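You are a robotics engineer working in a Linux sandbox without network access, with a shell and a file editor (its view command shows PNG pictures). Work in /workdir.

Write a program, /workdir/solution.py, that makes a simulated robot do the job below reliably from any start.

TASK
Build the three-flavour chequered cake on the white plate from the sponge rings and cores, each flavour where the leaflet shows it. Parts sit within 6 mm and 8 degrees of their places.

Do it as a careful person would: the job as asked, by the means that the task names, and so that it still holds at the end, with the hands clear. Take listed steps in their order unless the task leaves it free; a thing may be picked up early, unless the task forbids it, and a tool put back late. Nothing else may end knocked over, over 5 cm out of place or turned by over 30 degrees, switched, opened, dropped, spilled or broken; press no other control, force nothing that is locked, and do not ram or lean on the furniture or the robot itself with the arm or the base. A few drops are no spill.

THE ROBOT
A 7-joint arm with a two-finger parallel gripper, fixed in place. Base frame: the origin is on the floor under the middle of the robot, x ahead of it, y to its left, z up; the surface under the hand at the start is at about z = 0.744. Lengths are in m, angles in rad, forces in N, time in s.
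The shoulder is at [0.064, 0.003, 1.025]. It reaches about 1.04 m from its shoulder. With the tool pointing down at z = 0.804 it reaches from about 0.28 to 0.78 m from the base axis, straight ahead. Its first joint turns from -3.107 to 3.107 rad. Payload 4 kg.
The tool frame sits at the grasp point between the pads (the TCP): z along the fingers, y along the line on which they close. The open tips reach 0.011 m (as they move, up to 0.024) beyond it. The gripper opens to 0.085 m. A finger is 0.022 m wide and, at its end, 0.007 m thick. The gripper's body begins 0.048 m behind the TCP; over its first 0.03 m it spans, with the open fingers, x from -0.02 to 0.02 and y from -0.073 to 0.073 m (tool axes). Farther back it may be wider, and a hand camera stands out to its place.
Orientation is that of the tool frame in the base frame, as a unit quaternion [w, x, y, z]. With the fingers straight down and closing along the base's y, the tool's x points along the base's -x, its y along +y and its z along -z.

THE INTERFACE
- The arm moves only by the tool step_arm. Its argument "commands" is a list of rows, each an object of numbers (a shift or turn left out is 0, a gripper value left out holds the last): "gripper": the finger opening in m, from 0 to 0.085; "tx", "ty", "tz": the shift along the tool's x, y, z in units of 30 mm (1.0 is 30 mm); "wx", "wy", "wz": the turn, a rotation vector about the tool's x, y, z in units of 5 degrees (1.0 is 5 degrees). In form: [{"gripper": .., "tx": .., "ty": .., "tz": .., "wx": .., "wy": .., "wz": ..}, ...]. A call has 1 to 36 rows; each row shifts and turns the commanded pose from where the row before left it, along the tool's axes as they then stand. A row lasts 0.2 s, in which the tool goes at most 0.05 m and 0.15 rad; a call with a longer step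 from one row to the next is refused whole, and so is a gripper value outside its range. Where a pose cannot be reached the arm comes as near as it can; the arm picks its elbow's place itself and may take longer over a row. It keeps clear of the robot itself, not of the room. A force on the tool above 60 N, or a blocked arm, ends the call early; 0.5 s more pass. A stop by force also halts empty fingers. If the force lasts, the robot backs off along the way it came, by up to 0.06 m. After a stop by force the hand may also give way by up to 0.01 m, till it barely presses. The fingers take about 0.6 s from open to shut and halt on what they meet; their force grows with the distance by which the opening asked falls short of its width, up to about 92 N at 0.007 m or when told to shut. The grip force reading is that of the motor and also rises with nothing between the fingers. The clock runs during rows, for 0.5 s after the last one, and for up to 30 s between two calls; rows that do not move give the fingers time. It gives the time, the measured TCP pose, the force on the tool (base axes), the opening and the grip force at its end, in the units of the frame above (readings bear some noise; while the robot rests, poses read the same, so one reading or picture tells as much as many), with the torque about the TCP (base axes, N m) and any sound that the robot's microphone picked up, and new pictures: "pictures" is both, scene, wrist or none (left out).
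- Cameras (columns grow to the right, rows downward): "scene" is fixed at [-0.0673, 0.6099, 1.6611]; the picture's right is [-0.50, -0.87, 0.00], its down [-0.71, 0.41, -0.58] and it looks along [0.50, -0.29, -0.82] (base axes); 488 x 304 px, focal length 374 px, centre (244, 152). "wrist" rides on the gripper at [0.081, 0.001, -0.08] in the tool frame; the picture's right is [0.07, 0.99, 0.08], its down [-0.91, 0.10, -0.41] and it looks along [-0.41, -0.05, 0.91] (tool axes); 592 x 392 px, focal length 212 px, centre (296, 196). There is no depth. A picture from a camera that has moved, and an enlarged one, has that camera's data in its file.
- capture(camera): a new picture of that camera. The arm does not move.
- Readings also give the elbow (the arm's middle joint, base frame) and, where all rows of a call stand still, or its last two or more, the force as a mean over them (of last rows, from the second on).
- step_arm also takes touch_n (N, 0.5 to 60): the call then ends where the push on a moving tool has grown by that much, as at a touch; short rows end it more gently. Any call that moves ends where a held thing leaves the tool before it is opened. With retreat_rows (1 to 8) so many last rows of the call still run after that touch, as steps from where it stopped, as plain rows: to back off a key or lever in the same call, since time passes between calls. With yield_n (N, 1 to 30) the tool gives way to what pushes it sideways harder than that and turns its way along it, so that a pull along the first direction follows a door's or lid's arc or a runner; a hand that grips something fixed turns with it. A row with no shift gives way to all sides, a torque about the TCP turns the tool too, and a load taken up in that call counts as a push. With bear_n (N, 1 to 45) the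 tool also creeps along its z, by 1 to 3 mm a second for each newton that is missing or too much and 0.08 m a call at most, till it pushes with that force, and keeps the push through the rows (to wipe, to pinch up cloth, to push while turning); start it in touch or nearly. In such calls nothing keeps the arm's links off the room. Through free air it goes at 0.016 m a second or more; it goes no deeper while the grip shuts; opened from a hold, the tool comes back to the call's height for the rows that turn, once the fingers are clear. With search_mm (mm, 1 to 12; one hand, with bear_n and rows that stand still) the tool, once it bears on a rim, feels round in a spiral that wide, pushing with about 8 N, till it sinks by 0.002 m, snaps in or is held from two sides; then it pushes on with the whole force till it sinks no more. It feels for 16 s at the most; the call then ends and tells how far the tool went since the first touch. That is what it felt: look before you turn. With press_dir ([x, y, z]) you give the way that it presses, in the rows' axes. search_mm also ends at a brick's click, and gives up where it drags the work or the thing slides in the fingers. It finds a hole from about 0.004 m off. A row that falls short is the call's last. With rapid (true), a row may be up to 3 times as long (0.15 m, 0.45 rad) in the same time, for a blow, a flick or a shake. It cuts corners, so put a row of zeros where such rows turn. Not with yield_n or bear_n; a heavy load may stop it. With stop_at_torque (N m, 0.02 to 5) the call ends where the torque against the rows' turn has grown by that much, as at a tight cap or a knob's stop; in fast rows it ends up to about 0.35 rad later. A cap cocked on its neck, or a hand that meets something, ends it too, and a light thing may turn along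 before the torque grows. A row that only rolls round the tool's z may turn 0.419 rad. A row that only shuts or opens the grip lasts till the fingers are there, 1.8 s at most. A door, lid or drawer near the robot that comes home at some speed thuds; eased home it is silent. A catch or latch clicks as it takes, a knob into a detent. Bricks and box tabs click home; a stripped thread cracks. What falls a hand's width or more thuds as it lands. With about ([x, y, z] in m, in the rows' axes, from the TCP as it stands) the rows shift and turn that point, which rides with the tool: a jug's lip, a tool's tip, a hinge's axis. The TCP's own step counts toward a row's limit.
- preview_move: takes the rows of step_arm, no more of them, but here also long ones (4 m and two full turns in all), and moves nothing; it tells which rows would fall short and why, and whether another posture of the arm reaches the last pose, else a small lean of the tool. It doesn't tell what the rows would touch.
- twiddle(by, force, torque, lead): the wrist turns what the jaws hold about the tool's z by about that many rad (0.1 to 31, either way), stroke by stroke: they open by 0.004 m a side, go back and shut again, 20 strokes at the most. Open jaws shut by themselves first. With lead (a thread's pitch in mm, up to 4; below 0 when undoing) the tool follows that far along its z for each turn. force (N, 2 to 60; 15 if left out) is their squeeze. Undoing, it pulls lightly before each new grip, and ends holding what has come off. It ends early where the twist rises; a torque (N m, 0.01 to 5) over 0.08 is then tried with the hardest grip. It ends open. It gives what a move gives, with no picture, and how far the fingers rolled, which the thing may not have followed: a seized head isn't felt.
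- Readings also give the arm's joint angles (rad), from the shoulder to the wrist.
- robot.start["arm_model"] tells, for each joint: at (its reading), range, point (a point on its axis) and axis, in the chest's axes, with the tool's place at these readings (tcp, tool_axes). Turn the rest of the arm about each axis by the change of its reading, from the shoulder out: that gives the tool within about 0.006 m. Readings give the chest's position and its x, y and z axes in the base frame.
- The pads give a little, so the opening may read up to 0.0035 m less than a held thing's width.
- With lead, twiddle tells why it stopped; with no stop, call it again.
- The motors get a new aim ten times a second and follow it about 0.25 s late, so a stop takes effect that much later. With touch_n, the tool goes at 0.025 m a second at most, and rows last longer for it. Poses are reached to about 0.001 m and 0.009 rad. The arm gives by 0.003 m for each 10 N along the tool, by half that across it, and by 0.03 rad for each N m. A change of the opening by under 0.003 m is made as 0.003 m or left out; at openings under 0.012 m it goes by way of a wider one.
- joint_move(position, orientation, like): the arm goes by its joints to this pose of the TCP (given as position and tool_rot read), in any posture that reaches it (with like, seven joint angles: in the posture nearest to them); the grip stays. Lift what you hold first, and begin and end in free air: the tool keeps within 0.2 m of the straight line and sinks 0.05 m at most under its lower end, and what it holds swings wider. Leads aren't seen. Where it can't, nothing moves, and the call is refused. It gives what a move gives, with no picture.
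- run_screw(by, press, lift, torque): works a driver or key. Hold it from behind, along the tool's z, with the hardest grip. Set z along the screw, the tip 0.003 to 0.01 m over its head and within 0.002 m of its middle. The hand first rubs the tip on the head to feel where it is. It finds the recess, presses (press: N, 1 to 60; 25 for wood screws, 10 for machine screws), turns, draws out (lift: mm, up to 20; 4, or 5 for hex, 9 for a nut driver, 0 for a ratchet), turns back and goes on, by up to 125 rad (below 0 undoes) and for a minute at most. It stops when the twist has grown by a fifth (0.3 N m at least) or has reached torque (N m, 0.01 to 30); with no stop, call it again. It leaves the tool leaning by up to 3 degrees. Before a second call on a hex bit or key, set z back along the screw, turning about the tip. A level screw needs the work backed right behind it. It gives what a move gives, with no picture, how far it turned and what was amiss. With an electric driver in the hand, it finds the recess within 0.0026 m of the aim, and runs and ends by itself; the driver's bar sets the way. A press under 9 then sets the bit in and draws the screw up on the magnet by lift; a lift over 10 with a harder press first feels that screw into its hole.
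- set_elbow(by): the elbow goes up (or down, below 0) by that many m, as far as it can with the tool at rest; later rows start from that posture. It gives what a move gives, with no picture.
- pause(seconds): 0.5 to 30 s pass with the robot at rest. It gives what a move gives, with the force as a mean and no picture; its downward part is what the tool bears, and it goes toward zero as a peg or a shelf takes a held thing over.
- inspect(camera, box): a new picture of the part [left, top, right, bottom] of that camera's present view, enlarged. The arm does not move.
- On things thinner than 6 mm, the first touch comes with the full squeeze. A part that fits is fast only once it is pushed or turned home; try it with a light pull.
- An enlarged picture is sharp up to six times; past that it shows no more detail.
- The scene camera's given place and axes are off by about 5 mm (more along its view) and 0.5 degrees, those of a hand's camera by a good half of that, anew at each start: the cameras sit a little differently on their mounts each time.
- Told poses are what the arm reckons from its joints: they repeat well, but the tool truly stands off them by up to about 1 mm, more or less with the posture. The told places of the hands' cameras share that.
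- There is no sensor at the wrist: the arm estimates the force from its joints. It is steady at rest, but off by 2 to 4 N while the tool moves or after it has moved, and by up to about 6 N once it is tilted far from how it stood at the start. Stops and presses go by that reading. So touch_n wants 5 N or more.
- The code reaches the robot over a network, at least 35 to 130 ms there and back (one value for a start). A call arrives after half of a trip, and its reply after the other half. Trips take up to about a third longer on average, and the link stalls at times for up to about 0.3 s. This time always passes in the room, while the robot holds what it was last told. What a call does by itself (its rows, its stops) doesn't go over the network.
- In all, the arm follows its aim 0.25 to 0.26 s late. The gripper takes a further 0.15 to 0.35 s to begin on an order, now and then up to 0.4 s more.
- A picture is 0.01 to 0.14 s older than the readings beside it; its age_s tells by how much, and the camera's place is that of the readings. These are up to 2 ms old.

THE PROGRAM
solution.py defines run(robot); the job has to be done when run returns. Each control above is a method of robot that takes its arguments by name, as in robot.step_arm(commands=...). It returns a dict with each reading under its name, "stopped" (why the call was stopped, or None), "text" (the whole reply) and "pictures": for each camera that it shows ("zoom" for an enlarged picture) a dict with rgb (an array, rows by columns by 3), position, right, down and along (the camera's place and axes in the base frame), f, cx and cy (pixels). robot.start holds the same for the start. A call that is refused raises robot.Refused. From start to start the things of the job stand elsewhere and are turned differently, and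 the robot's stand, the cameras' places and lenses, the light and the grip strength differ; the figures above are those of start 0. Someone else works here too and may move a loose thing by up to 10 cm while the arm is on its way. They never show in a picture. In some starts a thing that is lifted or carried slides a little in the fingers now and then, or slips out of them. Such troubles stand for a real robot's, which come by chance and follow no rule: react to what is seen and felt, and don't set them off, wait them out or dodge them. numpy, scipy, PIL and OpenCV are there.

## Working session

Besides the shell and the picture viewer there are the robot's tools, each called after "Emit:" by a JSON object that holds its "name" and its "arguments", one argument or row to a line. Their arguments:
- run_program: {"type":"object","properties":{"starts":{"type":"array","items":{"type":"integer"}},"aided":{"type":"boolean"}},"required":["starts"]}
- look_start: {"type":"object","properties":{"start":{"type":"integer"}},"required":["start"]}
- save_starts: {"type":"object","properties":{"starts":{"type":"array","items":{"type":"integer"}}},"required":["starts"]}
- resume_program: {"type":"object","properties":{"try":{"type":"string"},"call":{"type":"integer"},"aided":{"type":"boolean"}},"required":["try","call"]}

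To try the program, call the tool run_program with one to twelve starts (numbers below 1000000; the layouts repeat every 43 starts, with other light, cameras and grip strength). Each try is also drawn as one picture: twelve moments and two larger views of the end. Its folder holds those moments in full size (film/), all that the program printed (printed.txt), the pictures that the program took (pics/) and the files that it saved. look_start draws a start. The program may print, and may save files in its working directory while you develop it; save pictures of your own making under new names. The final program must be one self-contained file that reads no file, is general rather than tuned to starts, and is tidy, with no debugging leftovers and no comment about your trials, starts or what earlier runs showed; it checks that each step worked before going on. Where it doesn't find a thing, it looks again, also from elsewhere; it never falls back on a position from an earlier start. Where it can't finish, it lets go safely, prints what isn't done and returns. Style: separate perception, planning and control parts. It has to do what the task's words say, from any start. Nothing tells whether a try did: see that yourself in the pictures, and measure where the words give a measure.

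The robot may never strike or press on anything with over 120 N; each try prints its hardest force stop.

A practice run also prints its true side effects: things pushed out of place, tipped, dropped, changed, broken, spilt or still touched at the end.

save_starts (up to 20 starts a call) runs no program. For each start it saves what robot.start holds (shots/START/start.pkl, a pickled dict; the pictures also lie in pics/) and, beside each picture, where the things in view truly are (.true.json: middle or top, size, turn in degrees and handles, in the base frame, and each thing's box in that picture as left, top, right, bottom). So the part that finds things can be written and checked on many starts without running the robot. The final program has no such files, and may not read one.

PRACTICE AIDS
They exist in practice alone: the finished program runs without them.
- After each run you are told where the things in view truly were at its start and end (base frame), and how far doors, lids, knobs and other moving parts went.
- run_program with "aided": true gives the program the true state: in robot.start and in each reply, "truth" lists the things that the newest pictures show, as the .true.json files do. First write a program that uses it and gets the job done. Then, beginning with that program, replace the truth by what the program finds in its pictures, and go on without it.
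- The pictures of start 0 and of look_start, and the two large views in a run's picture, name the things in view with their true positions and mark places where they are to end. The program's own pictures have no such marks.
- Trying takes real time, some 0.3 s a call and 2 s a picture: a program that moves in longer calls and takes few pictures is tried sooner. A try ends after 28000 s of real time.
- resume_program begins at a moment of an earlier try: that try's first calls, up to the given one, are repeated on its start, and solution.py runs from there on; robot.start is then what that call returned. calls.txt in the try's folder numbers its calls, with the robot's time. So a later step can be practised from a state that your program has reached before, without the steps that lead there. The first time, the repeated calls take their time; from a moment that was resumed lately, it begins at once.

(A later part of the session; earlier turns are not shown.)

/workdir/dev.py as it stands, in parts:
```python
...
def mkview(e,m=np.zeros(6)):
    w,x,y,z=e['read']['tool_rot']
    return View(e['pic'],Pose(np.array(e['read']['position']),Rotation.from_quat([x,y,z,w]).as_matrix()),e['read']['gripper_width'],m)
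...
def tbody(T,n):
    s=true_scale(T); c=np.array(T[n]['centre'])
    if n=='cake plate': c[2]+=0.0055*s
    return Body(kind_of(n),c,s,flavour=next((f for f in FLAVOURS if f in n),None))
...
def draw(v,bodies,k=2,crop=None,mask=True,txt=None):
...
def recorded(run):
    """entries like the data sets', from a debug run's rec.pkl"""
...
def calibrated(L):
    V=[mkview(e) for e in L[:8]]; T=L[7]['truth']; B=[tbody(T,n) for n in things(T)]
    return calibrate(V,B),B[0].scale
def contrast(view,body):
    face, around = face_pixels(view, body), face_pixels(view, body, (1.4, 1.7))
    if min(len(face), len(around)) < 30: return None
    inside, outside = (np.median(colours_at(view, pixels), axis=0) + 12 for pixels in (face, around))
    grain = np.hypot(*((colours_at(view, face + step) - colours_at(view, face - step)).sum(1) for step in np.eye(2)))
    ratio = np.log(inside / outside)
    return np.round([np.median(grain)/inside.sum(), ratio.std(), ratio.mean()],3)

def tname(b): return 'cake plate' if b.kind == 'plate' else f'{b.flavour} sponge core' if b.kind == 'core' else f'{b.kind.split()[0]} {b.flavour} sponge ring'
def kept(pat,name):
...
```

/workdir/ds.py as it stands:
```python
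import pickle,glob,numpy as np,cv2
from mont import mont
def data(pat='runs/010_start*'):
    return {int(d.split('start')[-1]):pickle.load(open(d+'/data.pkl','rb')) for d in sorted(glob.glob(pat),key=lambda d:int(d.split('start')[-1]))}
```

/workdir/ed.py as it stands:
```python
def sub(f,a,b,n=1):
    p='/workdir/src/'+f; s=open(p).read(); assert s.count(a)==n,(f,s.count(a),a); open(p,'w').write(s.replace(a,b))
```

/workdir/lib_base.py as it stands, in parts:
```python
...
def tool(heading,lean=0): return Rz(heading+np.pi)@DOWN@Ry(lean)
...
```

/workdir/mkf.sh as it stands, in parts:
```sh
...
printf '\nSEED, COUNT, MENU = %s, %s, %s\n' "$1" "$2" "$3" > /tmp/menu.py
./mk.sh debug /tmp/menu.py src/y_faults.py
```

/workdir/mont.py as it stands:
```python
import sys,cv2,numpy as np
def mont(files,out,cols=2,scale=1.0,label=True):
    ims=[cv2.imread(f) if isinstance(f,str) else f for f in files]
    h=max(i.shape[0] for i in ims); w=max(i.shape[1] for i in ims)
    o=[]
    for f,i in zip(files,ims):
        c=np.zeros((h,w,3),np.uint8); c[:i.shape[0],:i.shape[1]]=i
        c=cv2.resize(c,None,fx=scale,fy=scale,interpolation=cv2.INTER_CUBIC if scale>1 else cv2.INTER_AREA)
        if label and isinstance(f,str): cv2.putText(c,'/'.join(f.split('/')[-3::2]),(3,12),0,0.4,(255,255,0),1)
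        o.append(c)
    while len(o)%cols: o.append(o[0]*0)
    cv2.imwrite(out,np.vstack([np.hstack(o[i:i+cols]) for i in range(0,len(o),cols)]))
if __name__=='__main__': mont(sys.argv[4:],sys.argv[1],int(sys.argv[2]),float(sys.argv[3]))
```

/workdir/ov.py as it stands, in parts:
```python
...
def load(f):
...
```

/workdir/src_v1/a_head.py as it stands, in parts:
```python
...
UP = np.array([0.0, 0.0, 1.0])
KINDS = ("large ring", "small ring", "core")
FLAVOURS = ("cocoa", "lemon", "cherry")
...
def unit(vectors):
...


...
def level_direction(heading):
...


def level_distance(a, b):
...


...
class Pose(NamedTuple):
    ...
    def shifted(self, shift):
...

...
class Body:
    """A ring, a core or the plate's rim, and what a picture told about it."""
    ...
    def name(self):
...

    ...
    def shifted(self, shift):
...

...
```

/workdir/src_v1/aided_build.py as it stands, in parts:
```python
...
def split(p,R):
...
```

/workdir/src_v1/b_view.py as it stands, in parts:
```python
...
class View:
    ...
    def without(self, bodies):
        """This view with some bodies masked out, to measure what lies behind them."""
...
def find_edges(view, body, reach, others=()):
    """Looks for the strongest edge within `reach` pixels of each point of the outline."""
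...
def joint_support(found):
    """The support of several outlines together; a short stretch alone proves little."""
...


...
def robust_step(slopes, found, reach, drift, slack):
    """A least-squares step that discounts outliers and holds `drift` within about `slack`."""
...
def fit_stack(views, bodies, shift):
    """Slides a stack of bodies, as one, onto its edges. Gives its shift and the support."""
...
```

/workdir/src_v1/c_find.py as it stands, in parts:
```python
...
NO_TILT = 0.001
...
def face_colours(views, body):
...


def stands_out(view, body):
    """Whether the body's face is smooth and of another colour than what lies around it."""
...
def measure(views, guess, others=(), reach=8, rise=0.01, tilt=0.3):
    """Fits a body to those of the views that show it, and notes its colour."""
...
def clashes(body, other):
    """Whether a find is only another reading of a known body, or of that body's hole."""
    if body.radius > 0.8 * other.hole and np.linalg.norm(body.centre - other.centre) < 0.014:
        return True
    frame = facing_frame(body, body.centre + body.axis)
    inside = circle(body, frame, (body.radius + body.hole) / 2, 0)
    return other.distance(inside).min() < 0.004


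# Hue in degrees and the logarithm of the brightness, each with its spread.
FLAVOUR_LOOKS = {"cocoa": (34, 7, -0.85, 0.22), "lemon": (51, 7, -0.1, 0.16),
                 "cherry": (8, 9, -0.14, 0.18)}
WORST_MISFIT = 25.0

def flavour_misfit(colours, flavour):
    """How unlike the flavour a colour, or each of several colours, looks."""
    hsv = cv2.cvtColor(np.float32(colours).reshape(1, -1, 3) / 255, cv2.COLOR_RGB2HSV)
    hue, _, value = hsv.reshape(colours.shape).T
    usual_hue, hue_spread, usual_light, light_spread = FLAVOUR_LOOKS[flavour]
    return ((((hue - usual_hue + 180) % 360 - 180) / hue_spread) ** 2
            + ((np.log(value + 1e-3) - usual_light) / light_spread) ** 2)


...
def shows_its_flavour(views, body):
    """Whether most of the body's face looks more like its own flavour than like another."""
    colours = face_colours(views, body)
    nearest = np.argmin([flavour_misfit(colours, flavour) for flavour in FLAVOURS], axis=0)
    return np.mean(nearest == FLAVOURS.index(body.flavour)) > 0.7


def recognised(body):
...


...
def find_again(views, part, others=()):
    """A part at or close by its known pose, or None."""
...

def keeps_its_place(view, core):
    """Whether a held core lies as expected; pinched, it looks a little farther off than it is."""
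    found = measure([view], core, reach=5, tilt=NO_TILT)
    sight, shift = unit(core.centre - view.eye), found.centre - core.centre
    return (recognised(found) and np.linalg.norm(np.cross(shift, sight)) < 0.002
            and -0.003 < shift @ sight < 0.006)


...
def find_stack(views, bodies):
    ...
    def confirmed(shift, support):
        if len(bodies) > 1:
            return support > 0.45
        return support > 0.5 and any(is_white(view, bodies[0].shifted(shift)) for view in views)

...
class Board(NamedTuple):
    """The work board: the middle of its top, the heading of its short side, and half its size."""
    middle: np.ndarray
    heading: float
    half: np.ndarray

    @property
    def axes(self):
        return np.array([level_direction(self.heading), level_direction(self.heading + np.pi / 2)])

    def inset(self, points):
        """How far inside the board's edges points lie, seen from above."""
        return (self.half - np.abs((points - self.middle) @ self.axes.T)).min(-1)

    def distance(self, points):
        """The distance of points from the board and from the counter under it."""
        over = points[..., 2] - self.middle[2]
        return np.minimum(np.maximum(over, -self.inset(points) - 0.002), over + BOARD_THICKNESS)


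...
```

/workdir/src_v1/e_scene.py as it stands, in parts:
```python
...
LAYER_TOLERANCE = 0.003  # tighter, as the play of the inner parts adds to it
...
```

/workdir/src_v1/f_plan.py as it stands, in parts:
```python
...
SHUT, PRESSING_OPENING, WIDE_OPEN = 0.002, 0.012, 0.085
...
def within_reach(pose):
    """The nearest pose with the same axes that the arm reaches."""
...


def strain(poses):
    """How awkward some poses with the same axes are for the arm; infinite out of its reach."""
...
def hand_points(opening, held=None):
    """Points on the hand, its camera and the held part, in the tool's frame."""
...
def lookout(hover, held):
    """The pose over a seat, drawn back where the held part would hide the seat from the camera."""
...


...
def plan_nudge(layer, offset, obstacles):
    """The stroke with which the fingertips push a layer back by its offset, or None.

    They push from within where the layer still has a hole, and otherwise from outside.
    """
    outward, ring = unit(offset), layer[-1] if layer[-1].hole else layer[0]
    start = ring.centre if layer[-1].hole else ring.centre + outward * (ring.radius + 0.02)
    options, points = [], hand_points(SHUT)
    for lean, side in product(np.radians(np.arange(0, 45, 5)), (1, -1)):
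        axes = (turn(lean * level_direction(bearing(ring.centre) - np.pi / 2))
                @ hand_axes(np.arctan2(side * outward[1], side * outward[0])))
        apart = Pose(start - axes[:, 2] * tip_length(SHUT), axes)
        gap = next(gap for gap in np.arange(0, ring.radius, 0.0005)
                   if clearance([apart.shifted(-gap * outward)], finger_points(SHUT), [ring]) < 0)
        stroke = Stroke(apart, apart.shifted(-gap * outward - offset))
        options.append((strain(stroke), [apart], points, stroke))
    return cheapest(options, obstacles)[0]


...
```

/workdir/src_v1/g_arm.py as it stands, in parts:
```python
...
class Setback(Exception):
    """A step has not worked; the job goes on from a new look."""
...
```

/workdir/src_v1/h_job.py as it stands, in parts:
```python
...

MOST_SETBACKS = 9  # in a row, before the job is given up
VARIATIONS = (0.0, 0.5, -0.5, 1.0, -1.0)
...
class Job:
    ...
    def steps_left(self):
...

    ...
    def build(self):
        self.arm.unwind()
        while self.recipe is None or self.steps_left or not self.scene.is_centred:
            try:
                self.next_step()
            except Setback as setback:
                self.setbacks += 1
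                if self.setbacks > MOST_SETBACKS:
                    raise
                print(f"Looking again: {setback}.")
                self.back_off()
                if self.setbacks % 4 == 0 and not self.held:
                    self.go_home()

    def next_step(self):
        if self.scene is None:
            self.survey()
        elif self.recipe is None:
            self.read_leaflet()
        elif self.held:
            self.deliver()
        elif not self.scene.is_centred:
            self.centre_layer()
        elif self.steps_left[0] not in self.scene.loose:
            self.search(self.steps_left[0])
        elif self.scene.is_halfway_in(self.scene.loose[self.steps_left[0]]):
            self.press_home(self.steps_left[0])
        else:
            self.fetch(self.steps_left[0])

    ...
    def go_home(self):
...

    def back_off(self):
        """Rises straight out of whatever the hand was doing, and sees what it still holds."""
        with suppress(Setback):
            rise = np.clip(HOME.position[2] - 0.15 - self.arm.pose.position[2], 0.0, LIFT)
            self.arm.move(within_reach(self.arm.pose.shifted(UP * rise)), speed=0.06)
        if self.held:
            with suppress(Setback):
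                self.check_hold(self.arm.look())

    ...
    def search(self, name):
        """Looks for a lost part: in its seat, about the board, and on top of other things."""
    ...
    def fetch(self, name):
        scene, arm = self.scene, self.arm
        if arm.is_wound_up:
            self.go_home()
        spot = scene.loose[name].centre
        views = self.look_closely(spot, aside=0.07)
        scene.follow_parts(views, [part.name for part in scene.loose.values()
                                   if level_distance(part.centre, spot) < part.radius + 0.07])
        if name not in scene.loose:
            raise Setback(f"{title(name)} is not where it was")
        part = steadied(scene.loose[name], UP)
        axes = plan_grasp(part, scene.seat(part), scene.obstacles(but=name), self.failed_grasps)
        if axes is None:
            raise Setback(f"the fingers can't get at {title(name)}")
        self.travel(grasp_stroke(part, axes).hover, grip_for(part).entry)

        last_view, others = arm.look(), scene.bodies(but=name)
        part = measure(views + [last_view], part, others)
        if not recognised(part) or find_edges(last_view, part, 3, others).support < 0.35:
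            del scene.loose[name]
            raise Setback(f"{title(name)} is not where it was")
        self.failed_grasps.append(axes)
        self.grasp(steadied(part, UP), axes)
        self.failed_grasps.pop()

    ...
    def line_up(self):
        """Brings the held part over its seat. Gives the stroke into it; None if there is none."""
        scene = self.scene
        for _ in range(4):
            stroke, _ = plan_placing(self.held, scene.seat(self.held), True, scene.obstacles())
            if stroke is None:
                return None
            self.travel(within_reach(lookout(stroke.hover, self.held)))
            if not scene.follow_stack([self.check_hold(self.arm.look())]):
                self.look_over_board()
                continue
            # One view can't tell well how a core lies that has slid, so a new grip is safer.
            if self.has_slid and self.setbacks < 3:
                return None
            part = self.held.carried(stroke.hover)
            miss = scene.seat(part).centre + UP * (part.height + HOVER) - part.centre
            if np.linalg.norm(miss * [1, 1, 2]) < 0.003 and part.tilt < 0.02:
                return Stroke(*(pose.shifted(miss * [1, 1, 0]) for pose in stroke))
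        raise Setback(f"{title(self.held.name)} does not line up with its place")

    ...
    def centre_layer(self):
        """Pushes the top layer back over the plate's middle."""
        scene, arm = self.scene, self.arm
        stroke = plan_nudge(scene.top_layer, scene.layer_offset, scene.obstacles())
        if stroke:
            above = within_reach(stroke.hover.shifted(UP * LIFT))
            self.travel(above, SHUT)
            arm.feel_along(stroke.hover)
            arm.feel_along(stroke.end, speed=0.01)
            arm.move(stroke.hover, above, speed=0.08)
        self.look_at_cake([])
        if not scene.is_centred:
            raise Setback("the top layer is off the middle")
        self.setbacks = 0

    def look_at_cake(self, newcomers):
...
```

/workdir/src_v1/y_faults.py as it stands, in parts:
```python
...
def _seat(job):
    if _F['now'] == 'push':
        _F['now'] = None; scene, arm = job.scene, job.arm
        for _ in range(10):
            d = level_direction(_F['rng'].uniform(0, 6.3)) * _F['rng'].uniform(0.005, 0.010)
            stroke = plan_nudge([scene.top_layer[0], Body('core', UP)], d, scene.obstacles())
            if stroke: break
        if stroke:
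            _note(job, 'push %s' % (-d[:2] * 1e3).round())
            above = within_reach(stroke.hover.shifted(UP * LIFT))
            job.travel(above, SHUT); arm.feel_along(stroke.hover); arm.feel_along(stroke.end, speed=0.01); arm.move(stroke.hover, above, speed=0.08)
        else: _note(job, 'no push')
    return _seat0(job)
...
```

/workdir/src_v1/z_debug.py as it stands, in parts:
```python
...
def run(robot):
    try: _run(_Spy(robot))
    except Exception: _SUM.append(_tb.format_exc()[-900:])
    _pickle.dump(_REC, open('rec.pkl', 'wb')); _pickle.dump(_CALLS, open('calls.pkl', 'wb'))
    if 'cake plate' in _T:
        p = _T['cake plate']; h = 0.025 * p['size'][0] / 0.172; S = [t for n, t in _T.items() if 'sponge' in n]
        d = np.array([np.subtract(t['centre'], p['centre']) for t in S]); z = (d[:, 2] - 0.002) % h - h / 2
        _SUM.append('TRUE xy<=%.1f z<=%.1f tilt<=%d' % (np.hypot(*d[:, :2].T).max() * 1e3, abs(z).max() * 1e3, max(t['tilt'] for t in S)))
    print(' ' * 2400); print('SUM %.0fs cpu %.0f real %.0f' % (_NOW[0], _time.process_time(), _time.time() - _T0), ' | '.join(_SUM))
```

```bash
cd /workdir && export OMP_NUM_THREADS=1 OPENBLAS_NUM_THREADS=1; python3 - <<'E'
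from ed import sub
sub('c_find.py','''# Hue in degrees and the logarithm of the brightness, each with its spread.
FLAVOUR_LOOKS = {"cocoa": (34, 7, -0.85, 0.22), "lemon": (51, 7, -0.1, 0.16),
                 "cherry": (8, 9, -0.14, 0.18)}
''','''# Hue in degrees, saturation and the logarithm of the brightness: usual values and spreads.
FLAVOUR_LOOKS = {"cocoa": ((35, 0.8, -0.88), (6, 0.1, 0.25)),
                 "lemon": ((50, 0.55, -0.12), (7, 0.3, 0.16)),
                 "cherry": ((9, 0.45, -0.16), (8, 0.2, 0.18))}
''')
sub('c_find.py','''    hue, _, value = hsv.reshape(colours.shape).T
    usual_hue, hue_spread, usual_light, light_spread = FLAVOUR_LOOKS[flavour]
    return ((((hue - usual_hue + 180) % 360 - 180) / hue_spread) ** 2
            + ((np.log(value + 1e-3) - usual_light) / light_spread) ** 2)
''','''    hue, saturation, value = hsv.reshape(colours.shape).T
    usual, spreads = FLAVOUR_LOOKS[flavour]
    trust = np.clip(2 * saturation, 0.4, 1)  # sunlight washes the hue out
    gaps = (trust * ((hue - usual[0] + 180) % 360 - 180), saturation - usual[1],
            np.log(value + 1e-3) - usual[2])
    return sum((gap / spread) ** 2 for gap, spread in zip(gaps, spreads))
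''')
sub('c_find.py','''    """Whether most of the body's face looks more like its own flavour than like another."""
    colours = face_colours(views, body)
    nearest = np.argmin([flavour_misfit(colours, flavour) for flavour in FLAVOURS], axis=0)
    return np.mean(nearest == FLAVOURS.index(body.flavour)) > 0.7
''','''    """Whether most of the body's face looks about as much like its flavour as like any."""
    colours = face_colours(views, body)
    least = np.min([flavour_misfit(colours, flavour) for flavour in FLAVOURS], axis=0)
    return np.mean(flavour_misfit(colours, body.flavour) < least + 5) > 0.7
''')
sub('c_find.py','''    if body.radius > 0.8 * other.hole and np.linalg.norm(body.centre - other.centre) < 0.014:
        return True
''','''    if body.radius > 0.8 * other.hole and np.linalg.norm(body.centre - other.centre) < 0.014:
        return True
    if abs(body.radius - other.hole) < 0.003 and level_distance(body.centre, other.centre) < 0.006:
        return True
''')
sub('f_plan.py','''    They push from within where the layer still has a hole, and otherwise from outside.
    """
    outward, ring = unit(offset), layer[-1] if layer[-1].hole else layer[0]
    start = ring.centre if layer[-1].hole else ring.centre + outward * (ring.radius + 0.02)
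    options, points = [], hand_points(SHUT)
    for lean, side in product(np.radians(np.arange(0, 45, 5)), (1, -1)):
''','''    They push from within where the layer has an open hole, and otherwise from outside.
    """
    outward, outer, inner = unit(offset), layer[0], layer[-1]
    ways = [(inner, inner.centre, 0.0),
            (outer, outer.centre + outward * (outer.radius + 0.02), 5.0)]
    leans = np.radians(np.arange(0, 45, 5))
    options, points = [], hand_points(SHUT)
    for (ring, start, cost), lean, side in product(ways, leans, (1, -1)):
''')
sub('f_plan.py','''        options.append((strain(stroke), [apart], points, stroke))''','''        options.append((cost + strain(stroke), [apart], points, stroke))''')
E
cat > t1.py <<'E'
from dev import *
Q=[];W=[];O=[]
for pat in ('runs/016_*','runs/018_*','runs/027_*'):
  for d,V,(seat,stack),T in kept(pat,'find_at_seat'):
    b=seat[0]; t=tbody(T,tname(b))
    if np.linalg.norm(t.centre-b.centre)>0.004: continue
    c=face_colours(V,b); M={f:flavour_misfit(c,f) for f in FLAVOURS}
    for f in FLAVOURS:
        g=np.percentile(M[f]-np.min([M[k] for k in M if k!=f],0),70)
        (Q if f==b.flavour else W).append((round(float(g),1),d,b.name,f))
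    O.append(round(float(flavour_misfit(np.median(c,0),b.flavour)),1))
print(len(Q),sorted(Q)[-5:]); print(sorted(W)[:8]); print(sorted(O)[-5:])
O=[]
for pat in ('runs/018_*','runs/022_*','runs/027_*'):
  for d,V,(core,),T in kept(pat,'keeps_its_place'):
    b=measure(V,core[0],reach=5,tilt=NO_TILT); O.append((round(float(flavour_misfit(b.colour,b.flavour)),1),d,b.flavour,b.colour.round().tolist()))
print(sorted(O)[-6:])
E
python3 t1.py
```

```text
231 [(-5.3, '016_start6', ('core', 'cocoa'), 'cocoa'), (-5.3, '027_start563', ('large ring', 'cherry'), 'cherry'), (-5.0, '018_start23', ('core', 'cocoa'), 'cocoa'), (-3.9, '016_start6', ('large ring', 'cocoa'), 'cocoa'), (-3.0, '016_start6', ('small ring', 'cocoa'), 'cocoa')]
[(6.4, '016_start6', ('small ring', 'cocoa'), 'lemon'), (7.1, '016_start6', ('core', 'cocoa'), 'lemon'), (7.2, '016_start6', ('large ring', 'cocoa'), 'lemon'), (9.6, '016_start0', ('small ring', 'lemon'), 'cocoa'), (10.4, '018_start22', ('core', 'lemon'), 'cocoa'), (10.5, '018_start23', ('large ring', 'cocoa'), 'lemon'), (10.6, '027_start563', ('large ring', 'cherry'), 'cocoa'), (10.7, '027_start563', ('core', 'cherry'), 'cocoa')]
[4.3, 4.7, 4.9, 8.2, 8.5]
[(10.6, '022_start66', 'cherry', [149.0, 76.0, 30.0]), (10.9, '018_start24', 'cocoa', [47.0, 34.0, 10.0]), (13.6, '018_start22', 'lemon', [128.0, 106.0, 23.0]), (15.5, '018_start22', 'cocoa', [41.0, 26.0, 4.0]), (17.6, '018_start16', 'lemon', [120.0, 92.0, 23.0]), (63.6, '027_start739', 'cocoa', [252.0, 249.0, 230.0])]
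```

```bash
cd /workdir && export OMP_NUM_THREADS=1 OPENBLAS_NUM_THREADS=1; python3 - <<'E'
from ed import sub
sub('c_find.py','< least + 5)','< least + 3)')
sub('y_faults.py',"Body('core', UP)","Body('core', 9 * UP)")
sub('e_scene.py','''    @property
    def is_centred(self):
        return np.linalg.norm(self.layer_offset) < LAYER_TOLERANCE

''','')
sub('h_job.py','MOST_SETBACKS = 9 ','MOST_SETBACKS = 13 ')
sub('h_job.py','''    @property
    def variation(self):''','''    @property
    def needs_centring(self):
        """A layer that can't be pushed back may stay as it is, if it is only just off."""
        tolerance = LAYER_TOLERANCE if self.setbacks < 4 else 1.5 * LAYER_TOLERANCE
        return np.linalg.norm(self.scene.layer_offset) > tolerance

    @property
    def variation(self):''')
sub('h_job.py','self.steps_left or not self.scene.is_centred:','self.steps_left or self.needs_centring:')
sub('h_job.py','''                if self.setbacks % 4 == 0 and not self.held:
                    self.go_home()
''','''                if self.setbacks % 4 == 0 and not self.held:
                    self.start_afresh()
''')
sub('h_job.py','''        elif not self.scene.is_centred:
            self.centre_layer()
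        elif self.steps_left[0] not in self.scene.loose:
            self.search(self.steps_left[0])
''','''        elif self.steps_left and self.steps_left[0] not in self.scene.loose:
            self.search(self.steps_left[0])
        elif self.needs_centring:
            self.centre_layer()
''')
sub('h_job.py','''    def back_off(self):''','''    def start_afresh(self):
        """Forgets the loose parts, in case a wrong find is what keeps a step from working."""
        self.go_home()
        if self.scene:
            self.scene.loose.clear()

    def back_off(self):''')
sub('h_job.py','''        if not scene.is_centred:
            raise Setback("the top layer is off the middle")
        self.setbacks = 0
''','''        if self.needs_centring:
            raise Setback("the top layer is off the middle")
''')
sub('h_job.py','if not self.scene.is_centred:','if self.needs_centring:')
E
grep -n is_centred src/*.py
sed -n 170,180p runs/027_start563/printed.txt | cut -c1-140;  sed -n 200,207p runs/027_start563/printed.txt | cut -c1-140; sed -n 229,235p runs/027_start563/printed.txt | cut -c1-140; awk '{printf "%s:%s ",$1,substr($4,1,1)}' runs/026_start563/calls.txt | cut -c450-1100;  ls runs/026_start563/pics | grep png | cut -c1-3 | tr '\n' ' '
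```

```text
   pic 103
> check_hold []
< check_hold 0.0s large cherry sponge ring err [0.4 0.  1.6] sup 0.94 tilt 0/0 in hand [-0.1  0.  13.4]
> deliver []
   step_arm 9 177.3 [0.5601, -0.12, 0.8492] w 0.064 0.0 F [1.1, 0.0, -0.5] q [-0.2  0.7  0.1  1.6 -0.   0.9  0. ] 
   pic 105
> check_hold []
< check_hold 0.0s large cherry sponge ring err [-0.  -0.2  1.8] sup 0.89 tilt 0/0 in hand [-0.1  0.2 13.4]
< find_stack 0.2s None
> look_over_board []
   step_arm 17 181.7 [0.4037, 0.1291, 1.0507] w 0.064 0.0 F [1.8, 0.1, -1.8] q [ 0.2 -0.1 -0.2  2.   0.1  0.9 -0.5] 
  lemon sponge core err [-1.4  1.2  3.2] sup 0.87 tilt 0/0
  cherry sponge core err [-0.4 -1.2  0.5] sup 0.93 tilt 5/0
   step_arm 14 192.9 [0.5593, -0.1199, 0.8491] w 0.064 0.0 F [1.4, -0.5, -1.2] q [-0.1  0.7  0.3  1.6 -0.2  0.9  0.2] 
   pic 113
> check_hold []
< check_hold 0.0s large cherry sponge ring err [ 0.4 -0.3  0.7] sup 0.91 tilt 0/0 in hand [ 0.2  0.3 13.4]
< find_stack 0.3s None
> look_over_board []
  cherry sponge core err [-0.4 -1.6  0.2] sup 0.91 tilt 6/0
   step_arm 14 208.6 [0.5598, -0.1206, 0.8486] w 0.064 0.0 F [0.9, 0.8, -1.6] q [ 0.1  0.7  0.6  1.6 -0.4  1.   0.4] 
   pic 121
> check_hold []
< check_hold 0.0s large cherry sponge ring err [-0.1  0.2  1.1] sup 0.89 tilt 0/0 in hand [ 0.1  0.2 13.5]
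< find_stack 0.2s [-0.7  0.8  0. ]
> put []
s 93:c 94:s 95:c 96:s 97:c 98:s 99:s 100:s 101:p 102:s 103:c 104:s 105:c 106:s 107:c 108:s 109:c 110:s 111:c 112:s 113:c 114:s 115:s 116:s 117:p 118:s 119:s 120:c 121:s 122:c 123:s 124:c 125:s 126:c 127:s 128:c 129:s 130:s 131:s 132:p 133:s 134:c 135:s 136:c 137:s 138:s 139:s 140:p 141:s 142:s 143:c 144:s 145:c 146:s 147:c 148:s 149:c 150:s 151:c 152:s 153:s 154:s 155:p 156:s 157:c 158:s 159:s 160:c 161:s 162:c 163:s 164:s 165:c 166:s 167:c 168:s 169:c 170:s 171:c 172:s 173:c 174:s 175:j 176:s 177:c 178:s 179:c 180:s 181:c 182:s 183:s 184:s 185:p 186:s 187:c 188:s 189:c 190:s 191:s 192:s 193:p 194:s 195:s 196:c 197:s 198:c 199:s 200:c 201:s 20
000 000 004 006 009 011 014 016 020 022 025 030 033 035 042 045 053 056 059 061 063 071 073 082 084 086 089 091 098 100 108 111 113 115 117 124 127 129 131 134 136 144 146 149 151 153 160 162 170 172 174 176 179 185 188 191 194 196 198 201 203 208 210 212 218 221 228 230 232 235 237 243 245 253 255 257 259 261 268 270 278 280 282 284 286 292 295 302 304 
```

```bash
cd /workdir && export OMP_NUM_THREADS=1 OPENBLAS_NUM_THREADS=1; cat > t1.py <<'E'
from dev import *
L=recorded('runs/027_start563'); m,s=calibrated(L); D={e['tag']:e for e in L}
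ims=[]
for t in (105,113,121):
    T=D[t]['truth']; v=mkview(D[t],m); held=measure([v],tbody(T,'large cherry sponge ring')); v=v.without([held])
    B=[tbody(T,n) for n in ('cake plate','large lemon sponge ring','small cherry sponge ring','cocoa sponge core')]
    print(fit_stack([v],B,np.zeros(3)),[(round(float(e.extent)),round(float(e.support),2)) for e in [find_edges(v,b,3,[o for o in B if o is not b]) for b in B]])
ims.append(draw(v,B,2,(B[1].centre,107)))
ims+=[cv2.resize(cv2.imread(f'runs/026_start563/pics/{n:03d}_wrist.png')[62:392,130:460],(428,428)) for n in (179,185,188,191,203)]
mont(ims,'/tmp/a.png',3)
E
python3 t1.py
```

```text
(array([-0.00134711,  0.00034953,  0.00000006]), 0.4534617974046604) [(24, 0.8), (33, 0.62), (58, 0.7), (50, 0.29)]
(array([-0.00113479,  0.00031044,  0.00000006]), 0.44208853880632876) [(25, 0.79), (36, 0.56), (56, 0.6), (48, 0.26)]
(array([-0.0012621 ,  0.00055884,  0.00000006]), 0.4697505978383717) [(24, 0.85), (34, 0.6), (57, 0.69), (50, 0.28)]
```

View /tmp/a.png

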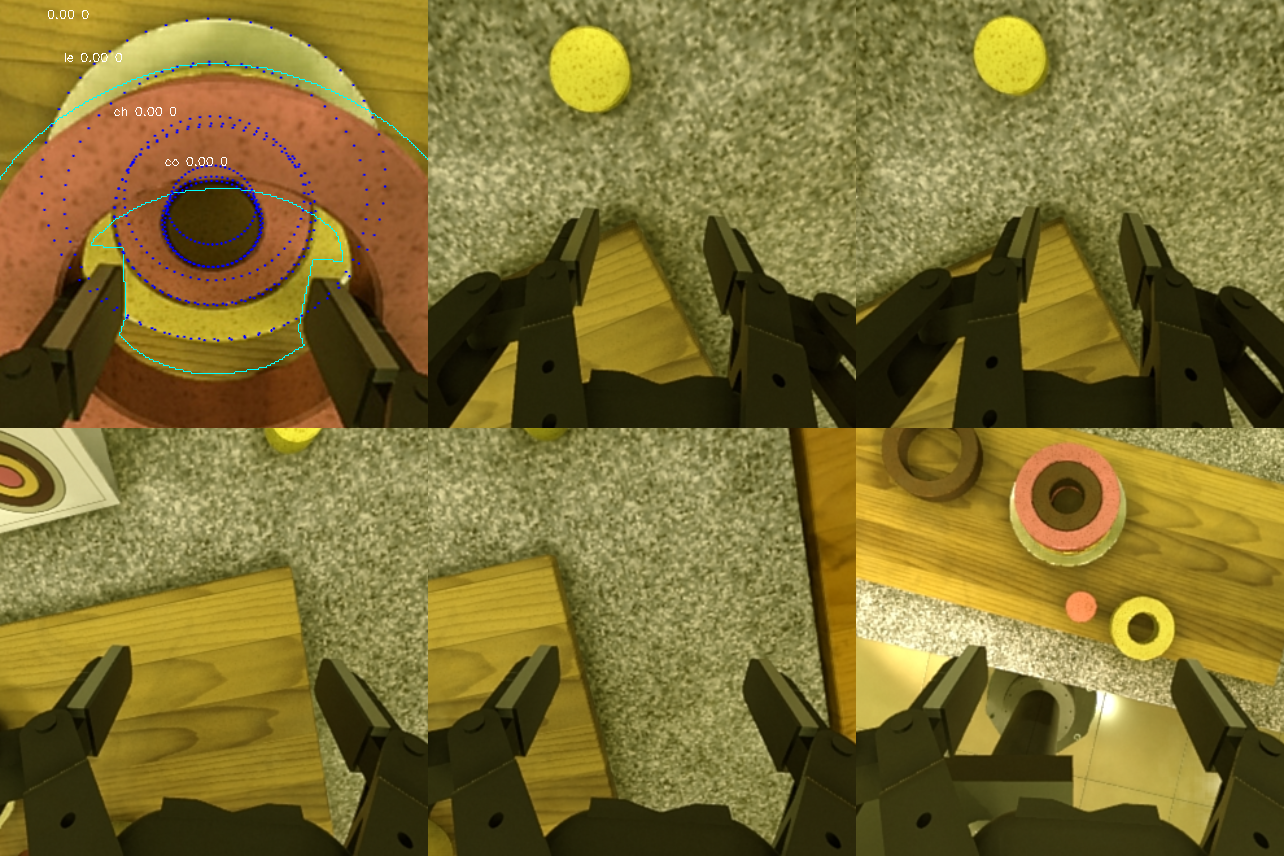

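```bash
cd /workdir && export OMP_NUM_THREADS=1 OPENBLAS_NUM_THREADS=1; cat > last.py <<'E'
from dev import *
import re
rng=np.random.default_rng(0); P=[];N=[]
for d in sorted(sum((glob.glob(f'runs/{r}_*') for r in ('016','018','022','024','027')),[])):
    L=recorded(d); m,s=calibrated(L); D={e['tag']:e for e in L}; pics=[]
    for l in open(d+'/printed.txt'):
        if l.startswith('   pic'): pics.append(int(l.split()[1]))
        if l.startswith('> fetch'): name=eval(l[8:])[0]
        if l.startswith('> grasp'):
            V=[mkview(D[t],m) for t in pics[-3:]]; T=D[pics[-1]]['truth']; b=replace(tbody(T,tname(Body(name[0],UP,flavour=name[1]))),scale=s)
            if np.linalg.norm(b.centre-V[-1].tool.position)>0.09: continue
            b=find_again(V,b)
            if b is None: continue
            v=V[-1]
            def feat(b):
                c=face_colours([v],b); k=contrast(v,b)
                if k is None or not len(c): return (find_edges(v,b,3).support,9,0,0,0,99)
                least=np.min([flavour_misfit(c,f) for f in FLAVOURS],axis=0); own=flavour_misfit(c,b.flavour)
                return (find_edges(v,b,3).support,k[0],np.hypot(k[1],k[2]/3),np.mean(own<least+3),measure([v],b,reach=3,tilt=NO_TILT).support,np.percentile(own,80))
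            P.append((feat(b),d,pics[-1],name))
            for r in (.01,.02,.04,.06,.08,.1,.08,.06): N.append((feat(b.shifted(r*level_direction(rng.uniform(0,7)))),r,name))
pickle.dump((P,N),open('/tmp/last.pkl','wb'))
E
cat > stack.py <<'E'
from dev import *
R=[]
for d in sorted(sum((glob.glob(f'runs/{r}_*') for r in ('016','018','022','024','027')),[])):
    L=recorded(d); m,s=calibrated(L); D={e['tag']:e for e in L}; n=0; prev=''
    for l in open(d+'/printed.txt'):
        if l.startswith('   pic'): pic=int(l.split()[1])
        if l.startswith('< read_leaflet'): rec=[Body(KINDS[i%3],UP,flavour=f) for i,f in enumerate(eval(l[l.index('['):l.index(']')+1]))]
        if l.startswith('< check_seat') and 'True' in l: n+=1
        if l.startswith('< find_stack') and prev.startswith('< check_hold'):
            v=mkview(D[pic],m); T=D[pic]['truth']; B=[replace(tbody(T,x),scale=s) for x in ['cake plate']+[tname(b) for b in rec[:n+1]]]
            B[0].centre[2]+=0.0013
            if np.linalg.norm(B[-1].centre-B[-2].centre)<0.11 and n and all(level_distance(b.centre,B[0].centre)<.004 for b in B[:-1]):
                v=v.without([B.pop()]); v.rgb=v.rgb.astype('u1'); R.append((d,pic,v,B))
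        prev=l
pickle.dump(R,open('/tmp/stack.pkl','wb')); print(len(R))
E
(python3 last.py & python3 stack.py; wait); python3 - <<'E'
import pickle,numpy as np
np.set_printoptions(suppress=True,linewidth=200)
P,N=pickle.load(open('/tmp/last.pkl','rb')); A=np.array([p[0] for p in P]); B=np.array([p[0] for p in N]); print(len(A),len(B))
print(np.percentile(A,[0,.5,1,3,50,97,99,100],axis=0).round(3))
for t in (.35,.4,.45,.5): 
    k=B[:,0]>t; so=(B[:,1]<.1)&(B[:,2]>.02); print(t,(A[:,0]<t).sum(),k.sum(),(k&so).sum(),(k&(B[:,1]<.1)).sum(),(k&so&(B[:,3]>.7)).sum())
print(((A[:,1]>=.1)|(A[:,2]<=.02)).sum())
print([(n[1],n[2],np.round(n[0],2)) for n in N if n[0][0]>.35 and n[0][1]<.1 and n[0][2]>.02][:10])
E
```

```text
319
385 3080
[[ 0.475  0.013  0.049  0.594  0.     0.119]
 [ 0.569  0.013  0.089  0.804  0.     0.369]
 [ 0.67   0.014  0.1    0.906  0.     0.413]
 [ 0.716  0.017  0.121  0.984  0.728  0.529]
 [ 0.867  0.036  0.241  1.     0.892  2.098]
 [ 0.957  0.062  0.561  1.     0.969  7.662]
 [ 0.963  0.068  0.668  1.     0.974  9.807]
 [ 0.974  0.076  0.752  1.     0.985 13.05 ]]
0.35 0 41 2 2 1
0.4 0 12 1 1 0
0.45 0 2 0 0 0
0.5 1 2 0 0 0
0
[(0.06, ('small ring', 'cocoa'), array([ 0.4 ,  0.09,  0.08,  0.64,  0.42, 21.  ])), (0.02, ('core', 'lemon'), array([0.36, 0.08, 0.13, 0.97, 0.4 , 6.54]))]
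```

```bash
cd /workdir && export OMP_NUM_THREADS=1 OPENBLAS_NUM_THREADS=1; python3 - <<'E'
from ed import sub
sub('h_job.py','if not recognised(part) or find_edges(last_view, part, 3, others).support < 0.35:','if not (recognised(part) and appears_in(last_view, part, others)):')
sub('c_find.py','''def keeps_its_place(''','''def appears_in(view, part, others):
    return find_edges(view, part, 3, others).support > 0.4 and stands_out(view, part)


def keeps_its_place(''')
E
cat > t1.py <<'E'
from dev import *
R=pickle.load(open('/tmp/stack.pkl','rb')); rng=np.random.default_rng(0)
def fs(views,bodies,shift,mode):
    for reach in (8, 5, 3, 3):
        moved = [body.shifted(shift) for body in bodies]
        found = [find_edges(view, body, reach, [other for other in moved if other is not body])
                 for view, body in product(views, moved) if mode==0 or body.kind!='core']
        shift = shift + robust_step([edges.slopes for edges in found], found, reach, np.zeros(3),[0.01, 0.01, 1e-6])
    return shift, joint_support(found)
O={}
for d,pic,v,B in R:
    v.rgb=v.rgb.astype('f4'); off=level_direction(rng.uniform(0,7))*rng.uniform(.006,.04)
    for mode in (0,1):
        sh,su=fs([v],B,np.zeros(3),mode); sh2,su2=fs([v],B,off,mode)
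        O.setdefault((KINDS[(len(B)-1)%3],mode),[]).append([*(sh@v.tool.axes)[:2]*1e3,su,su2*(np.linalg.norm(sh2-sh)>.0015)])
    v.rgb=None
for k,a in sorted(O.items()):
    a=np.array(a); print(k,len(a),'mean',a[:,:2].mean(0).round(2),'sd',a[:,:2].std(0).round(2),'sup',np.percentile(a[:,2],[0,3,10,50]).round(2),'false',np.sort(a[:,3])[-5:].round(2))
E
python3 t1.py
```

```text
('core', 0) 120 mean [0.15 0.14] sd [0.4 0.5] sup [0.47 0.58 0.62 0.71] false [0.23 0.23 0.23 0.23 0.26]
('core', 1) 120 mean [0.15 0.14] sd [0.41 0.5 ] sup [0.47 0.6  0.62 0.72] false [0.23 0.23 0.23 0.23 0.28]
('large ring', 0) 81 mean [-0.22  0.14] sd [0.62 0.54] sup [0.42 0.45 0.52 0.62] false [0.27 0.28 0.28 0.3  0.33]
('large ring', 1) 81 mean [-0.12  0.12] sd [0.55 0.54] sup [0.39 0.43 0.47 0.67] false [0.28 0.28 0.29 0.29 0.33]
('small ring', 0) 118 mean [0.17 0.12] sd [0.33 0.54] sup [0.58 0.62 0.67 0.76] false [0.27 0.27 0.28 0.29 0.33]
('small ring', 1) 118 mean [0.17 0.12] sd [0.32 0.54] sup [0.58 0.63 0.67 0.76] false [0.28 0.28 0.28 0.31 0.33]
```

```bash
cd /workdir && export OMP_NUM_THREADS=1 OPENBLAS_NUM_THREADS=1; python3 - <<'E'
from ed import sub
sub('c_find.py','''            return support > 0.45
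''','''            return support > 0.39
''')
sub('h_job.py','''        for _ in range(4):
            stroke, _ =''','''        for rise in (0.0, 0.0, 0.015, 0.03):
            stroke, _ =''')
sub('h_job.py','within_reach(lookout(stroke.hover, self.held))','within_reach(lookout(stroke.hover, self.held).shifted(UP * rise))')
E
sed -i "s/print(' ' \* 2400)/print(' ' * 2400)/" src/z_debug.py; ./mk.sh debug; cat > t2.py <<'E'
from dev import *
R=pickle.load(open('cols.pkl','rb')); W={}; S={}
for s,cam,f,k,c,sup in R:
    if cam=='wrist' and f!='plate':
        M={g:float(flavour_misfit(c,g)) for g in FLAVOURS}; o=M.pop(f)
        W[s]=min(W.get(s,(99,)),(round(min(M.values())-o,1),f))
print([(s,s%43,w) for s,w in sorted(W.items(),key=lambda x:x[1][0])[:12]])
Q=[]
for d in glob.glob('shots/*/pics/000_wrist.png'):
    im=cv2.imread(d).astype('f4'); g=im.mean(2); s=int(d.split('/')[1])
    Q.append((s,(im.min(2)>245).mean(),np.median(np.abs(cv2.Laplacian(g,-1))[330:]),np.percentile(g,90),(im[...,0].mean()/im[...,2].mean()),im[...,1].mean()/im[...,2].mean()))
Q=np.array(Q)
for i,n in enumerate(['clip','noise','bright','b/r','g/r'],1):
    o=np.argsort(Q[:,i]); print(n,[(int(Q[j,0]),round(Q[j,i],2).item()) for j in list(o[:3])+list(o[-5:])])
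E
python3 t2.py
```

```text
1823 solution.py
[(486314, 27, (-2.7, 'cocoa')), (760850, 8, (-2.7, 'lemon')), (15, 15, (-0.7, 'lemon')), (500979, 29, (-0.6, 'lemon')), (611124, 8, (-0.1, 'cocoa')), (518585, 5, (1.0, 'cocoa')), (847401, 0, (1.9, 'cocoa')), (826957, 24, (2.0, 'cocoa')), (509995, 15, (2.2, 'lemon')), (41928, 3, (2.2, 'cocoa')), (682737, 26, (2.2, 'cocoa')), (29, 29, (2.3, 'cherry'))]
clip [(347809, 0.0), (471939, 0.0), (8557, 0.0), (643116, 0.02), (826957, 0.02), (23, 0.03), (518585, 0.04), (445999, 0.08)]
noise [(187422, 1.67), (653215, 1.67), (723745, 2.0), (485519, 7.33), (850864, 7.33), (524910, 7.33), (81364, 8.0), (278479, 10.33)]
bright [(249235, 119.67), (760850, 123.67), (13865, 125.67), (6, 220.33), (518585, 232.0), (740374, 232.33), (23, 237.67), (445999, 249.0)]
b/r [(585676, 0.3), (31447, 0.3), (209897, 0.31), (595344, 0.53), (294818, 0.53), (445999, 0.54), (584174, 0.56), (518585, 0.6)]
g/r [(144752, 0.7), (360985, 0.72), (442992, 0.72), (26544, 0.93), (69473, 0.95), (29, 0.95), (188143, 0.96), (584174, 1.02)]
```

Emit:
{"name": "run_program", "arguments": {
  "starts": [739,486314,760850,500979,518585,826957,445999,584174,595344,682737,278479,249235],
  "aided": true
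}}

```text
start 739: the program ran to its end; ended at 353 s after 231 calls; force stops 0; side effects: none; picture: runs/035_start739/film.png
truly, at the start (base frame, m): cake plate middle [0.731, -0.064, 0.759], turned -85.0 degrees; large cocoa sponge ring middle [0.704, -0.231, 0.765], turned -16.0 degrees; small cherry sponge ring middle [0.526, -0.18, 0.765], turned 133.0 degrees; lemon sponge core middle [0.76, -0.412, 0.765], turned 110.0 degrees; large cherry sponge ring middle [0.601, 0.312, 0.763], turned 37.0 degrees; small lemon sponge ring middle [0.532, -0.333, 0.765], turned -37.0 degrees; cocoa sponge core middle [0.54, -0.042, 0.765], turned 60.0 degrees; large lemon sponge ring middle [0.771, 0.123, 0.765], turned -100.0 degrees; small cocoa sponge ring middle [0.595, 0.108, 0.765], turned -119.0 degrees; cherry sponge core middle [0.558, 0.015, 0.765], turned -26.0 degrees; olive work board middle [0.674, -0.048, 0.744], turned -100.0 degrees
truly, at the end (base frame, m): cake plate middle [0.731, -0.064, 0.759], turned -85.0 degrees; large cocoa sponge ring middle [0.73, -0.064, 0.774], turned -2.0 degrees; large cherry sponge ring middle [0.731, -0.064, 0.798], turned -48.0 degrees; large lemon sponge ring middle [0.731, -0.064, 0.823], turned -115.0 degrees; small cocoa sponge ring middle [0.731, -0.064, 0.823], turned -136.0 degrees; cherry sponge core middle [0.731, -0.064, 0.823], turned -40.0 degrees; olive work board middle [0.674, -0.048, 0.744], turned -100.0 degrees
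                                                                                                                                                                                                                                                                                                                                                                                                                                                                                                                                                                                                                                                                                                                                                                                                                                                                                                                                                                                                                                                                                                                                                                                                                                                                                                                                                                                                                                                                                                                                                                                                                                                                                                                                                                                                                                                                                                                                                                                                                                                                                                                                                                                                                                                                                                                                                                                                                                                                      
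SUM 352s cpu 31 real 383 co t0 p20 | la t13 p5 | The cake is built. co,ch,le,ch,le,co,le,co,ch | TRUE xy<=1.4 z<=0.6 tilt<=0

start 486314: the program ran to its end; ended at 587 s after 198 calls; force stops 0; side effects: none; picture: runs/035_start486314/film.png
truly, at the start (base frame, m): cake plate middle [0.66, 0.054, 0.763], turned -103.0 degrees; large cocoa sponge ring middle [0.572, 0.418, 0.768], turned -135.0 degrees; small cherry sponge ring middle [0.612, -0.292, 0.768], turned -52.0 degrees; lemon sponge core middle [0.796, -0.278, 0.76], turned 17.0 degrees; large cherry sponge ring middle [0.69, -0.147, 0.768], turned 99.0 degrees; small lemon sponge ring middle [0.5, -0.127, 0.768], turned -12.0 degrees; cocoa sponge core middle [0.49, 0.003, 0.768], turned 130.0 degrees; large lemon sponge ring middle [0.67, 0.268, 0.768], turned 96.0 degrees; small cocoa sponge ring middle [0.525, 0.275, 0.768], turned 122.0 degrees; cherry sponge core middle [0.553, -0.22, 0.768], turned -38.0 degrees; olive work board middle [0.609, 0.064, 0.748], turned -87.0 degrees
truly, at the end (base frame, m): cake plate middle [0.644, 0.108, 0.763], turned -103.0 degrees; large cocoa sponge ring middle [0.645, 0.108, 0.776], turned -164.0 degrees; small cherry sponge ring middle [0.612, -0.292, 0.768], turned -52.0 degrees; lemon sponge core middle [0.796, -0.278, 0.76], turned 17.0 degrees; large cherry sponge ring middle [0.69, -0.147, 0.768], turned 99.0 degrees; small lemon sponge ring middle [0.5, -0.127, 0.768], turned -12.0 degrees; cocoa sponge core middle [0.49, 0.003, 0.768], turned 130.0 degrees; large lemon sponge ring middle [0.67, 0.268, 0.768], turned 96.0 degrees; small cocoa sponge ring middle [0.525, 0.275, 0.768], turned 122.0 degrees; cherry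 sponge core middle [0.553, -0.22, 0.768], turned -38.0 degrees; olive work board middle [0.609, 0.064, 0.748], turned -87.0 degrees
                                                                                                                                                                                                                                                                                                                                                                                                                                                                                                                                                                                                                                                                                                                                                                                                                                                                                                                                                                                                                                                                                                                                                                                                                                                                                                                                                                                                                                                                                                                                                                                                                                                                                                                                                                                        
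SUM 587s cpu 269 real 717 !122 the cocoa large ring does not sit in its place | !140 the cocoa large ring is not to be seen | !163 the cocoa large ring is not to be seen | !192 the cocoa large ring is not to be seen | !239 the cocoa large ring is not to be seen | !281 the cocoa large ring is not to be seen | !325 the cocoa large ring is not to be seen | !348 the cocoa large ring is not to be seen | !381 the cocoa large ring is not to be seen | !420 the cocoa large ring is not to be seen | !460 the cocoa large ring is not to be seen | !487 the cocoa large ring is not to be seen | !515 the cocoa large ring is not to be seen | !559 the cocoa large ring is not to be seen | Not done: the cake lacks the cocoa large co,ch,le,ch,le,co,le,co,ch | TRUE xy<=414.8 z<=8.6 tilt<=39

start 760850: the program ran to its end; ended at 357 s after 231 calls; force stops 0; side effects: none; picture: runs/035_start760850/film.png
truly, at the start (base frame, m): cake plate middle [0.731, -0.064, 0.759], turned -85.0 degrees; large cocoa sponge ring middle [0.704, -0.231, 0.765], turned -16.0 degrees; small cherry sponge ring middle [0.526, -0.18, 0.765], turned 133.0 degrees; lemon sponge core middle [0.76, -0.412, 0.765], turned 110.0 degrees; large cherry sponge ring middle [0.601, 0.312, 0.763], turned 37.0 degrees; small lemon sponge ring middle [0.532, -0.333, 0.765], turned -37.0 degrees; cocoa sponge core middle [0.54, -0.042, 0.765], turned 60.0 degrees; large lemon sponge ring middle [0.771, 0.123, 0.765], turned -100.0 degrees; small cocoa sponge ring middle [0.595, 0.108, 0.765], turned -119.0 degrees; cherry sponge core middle [0.558, 0.015, 0.765], turned -26.0 degrees; olive work board middle [0.674, -0.048, 0.744], turned -100.0 degrees
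truly, at the end (base frame, m): cake plate middle [0.731, -0.064, 0.759], turned -85.0 degrees; large cocoa sponge ring middle [0.73, -0.064, 0.774], turned -2.0 degrees; large cherry sponge ring middle [0.73, -0.064, 0.798], turned -48.0 degrees; large lemon sponge ring middle [0.731, -0.064, 0.823], turned -115.0 degrees; small cocoa sponge ring middle [0.732, -0.064, 0.823], turned -135.0 degrees; cherry sponge core middle [0.732, -0.063, 0.823], turned -33.0 degrees; olive work board middle [0.674, -0.048, 0.744], turned -100.0 degrees
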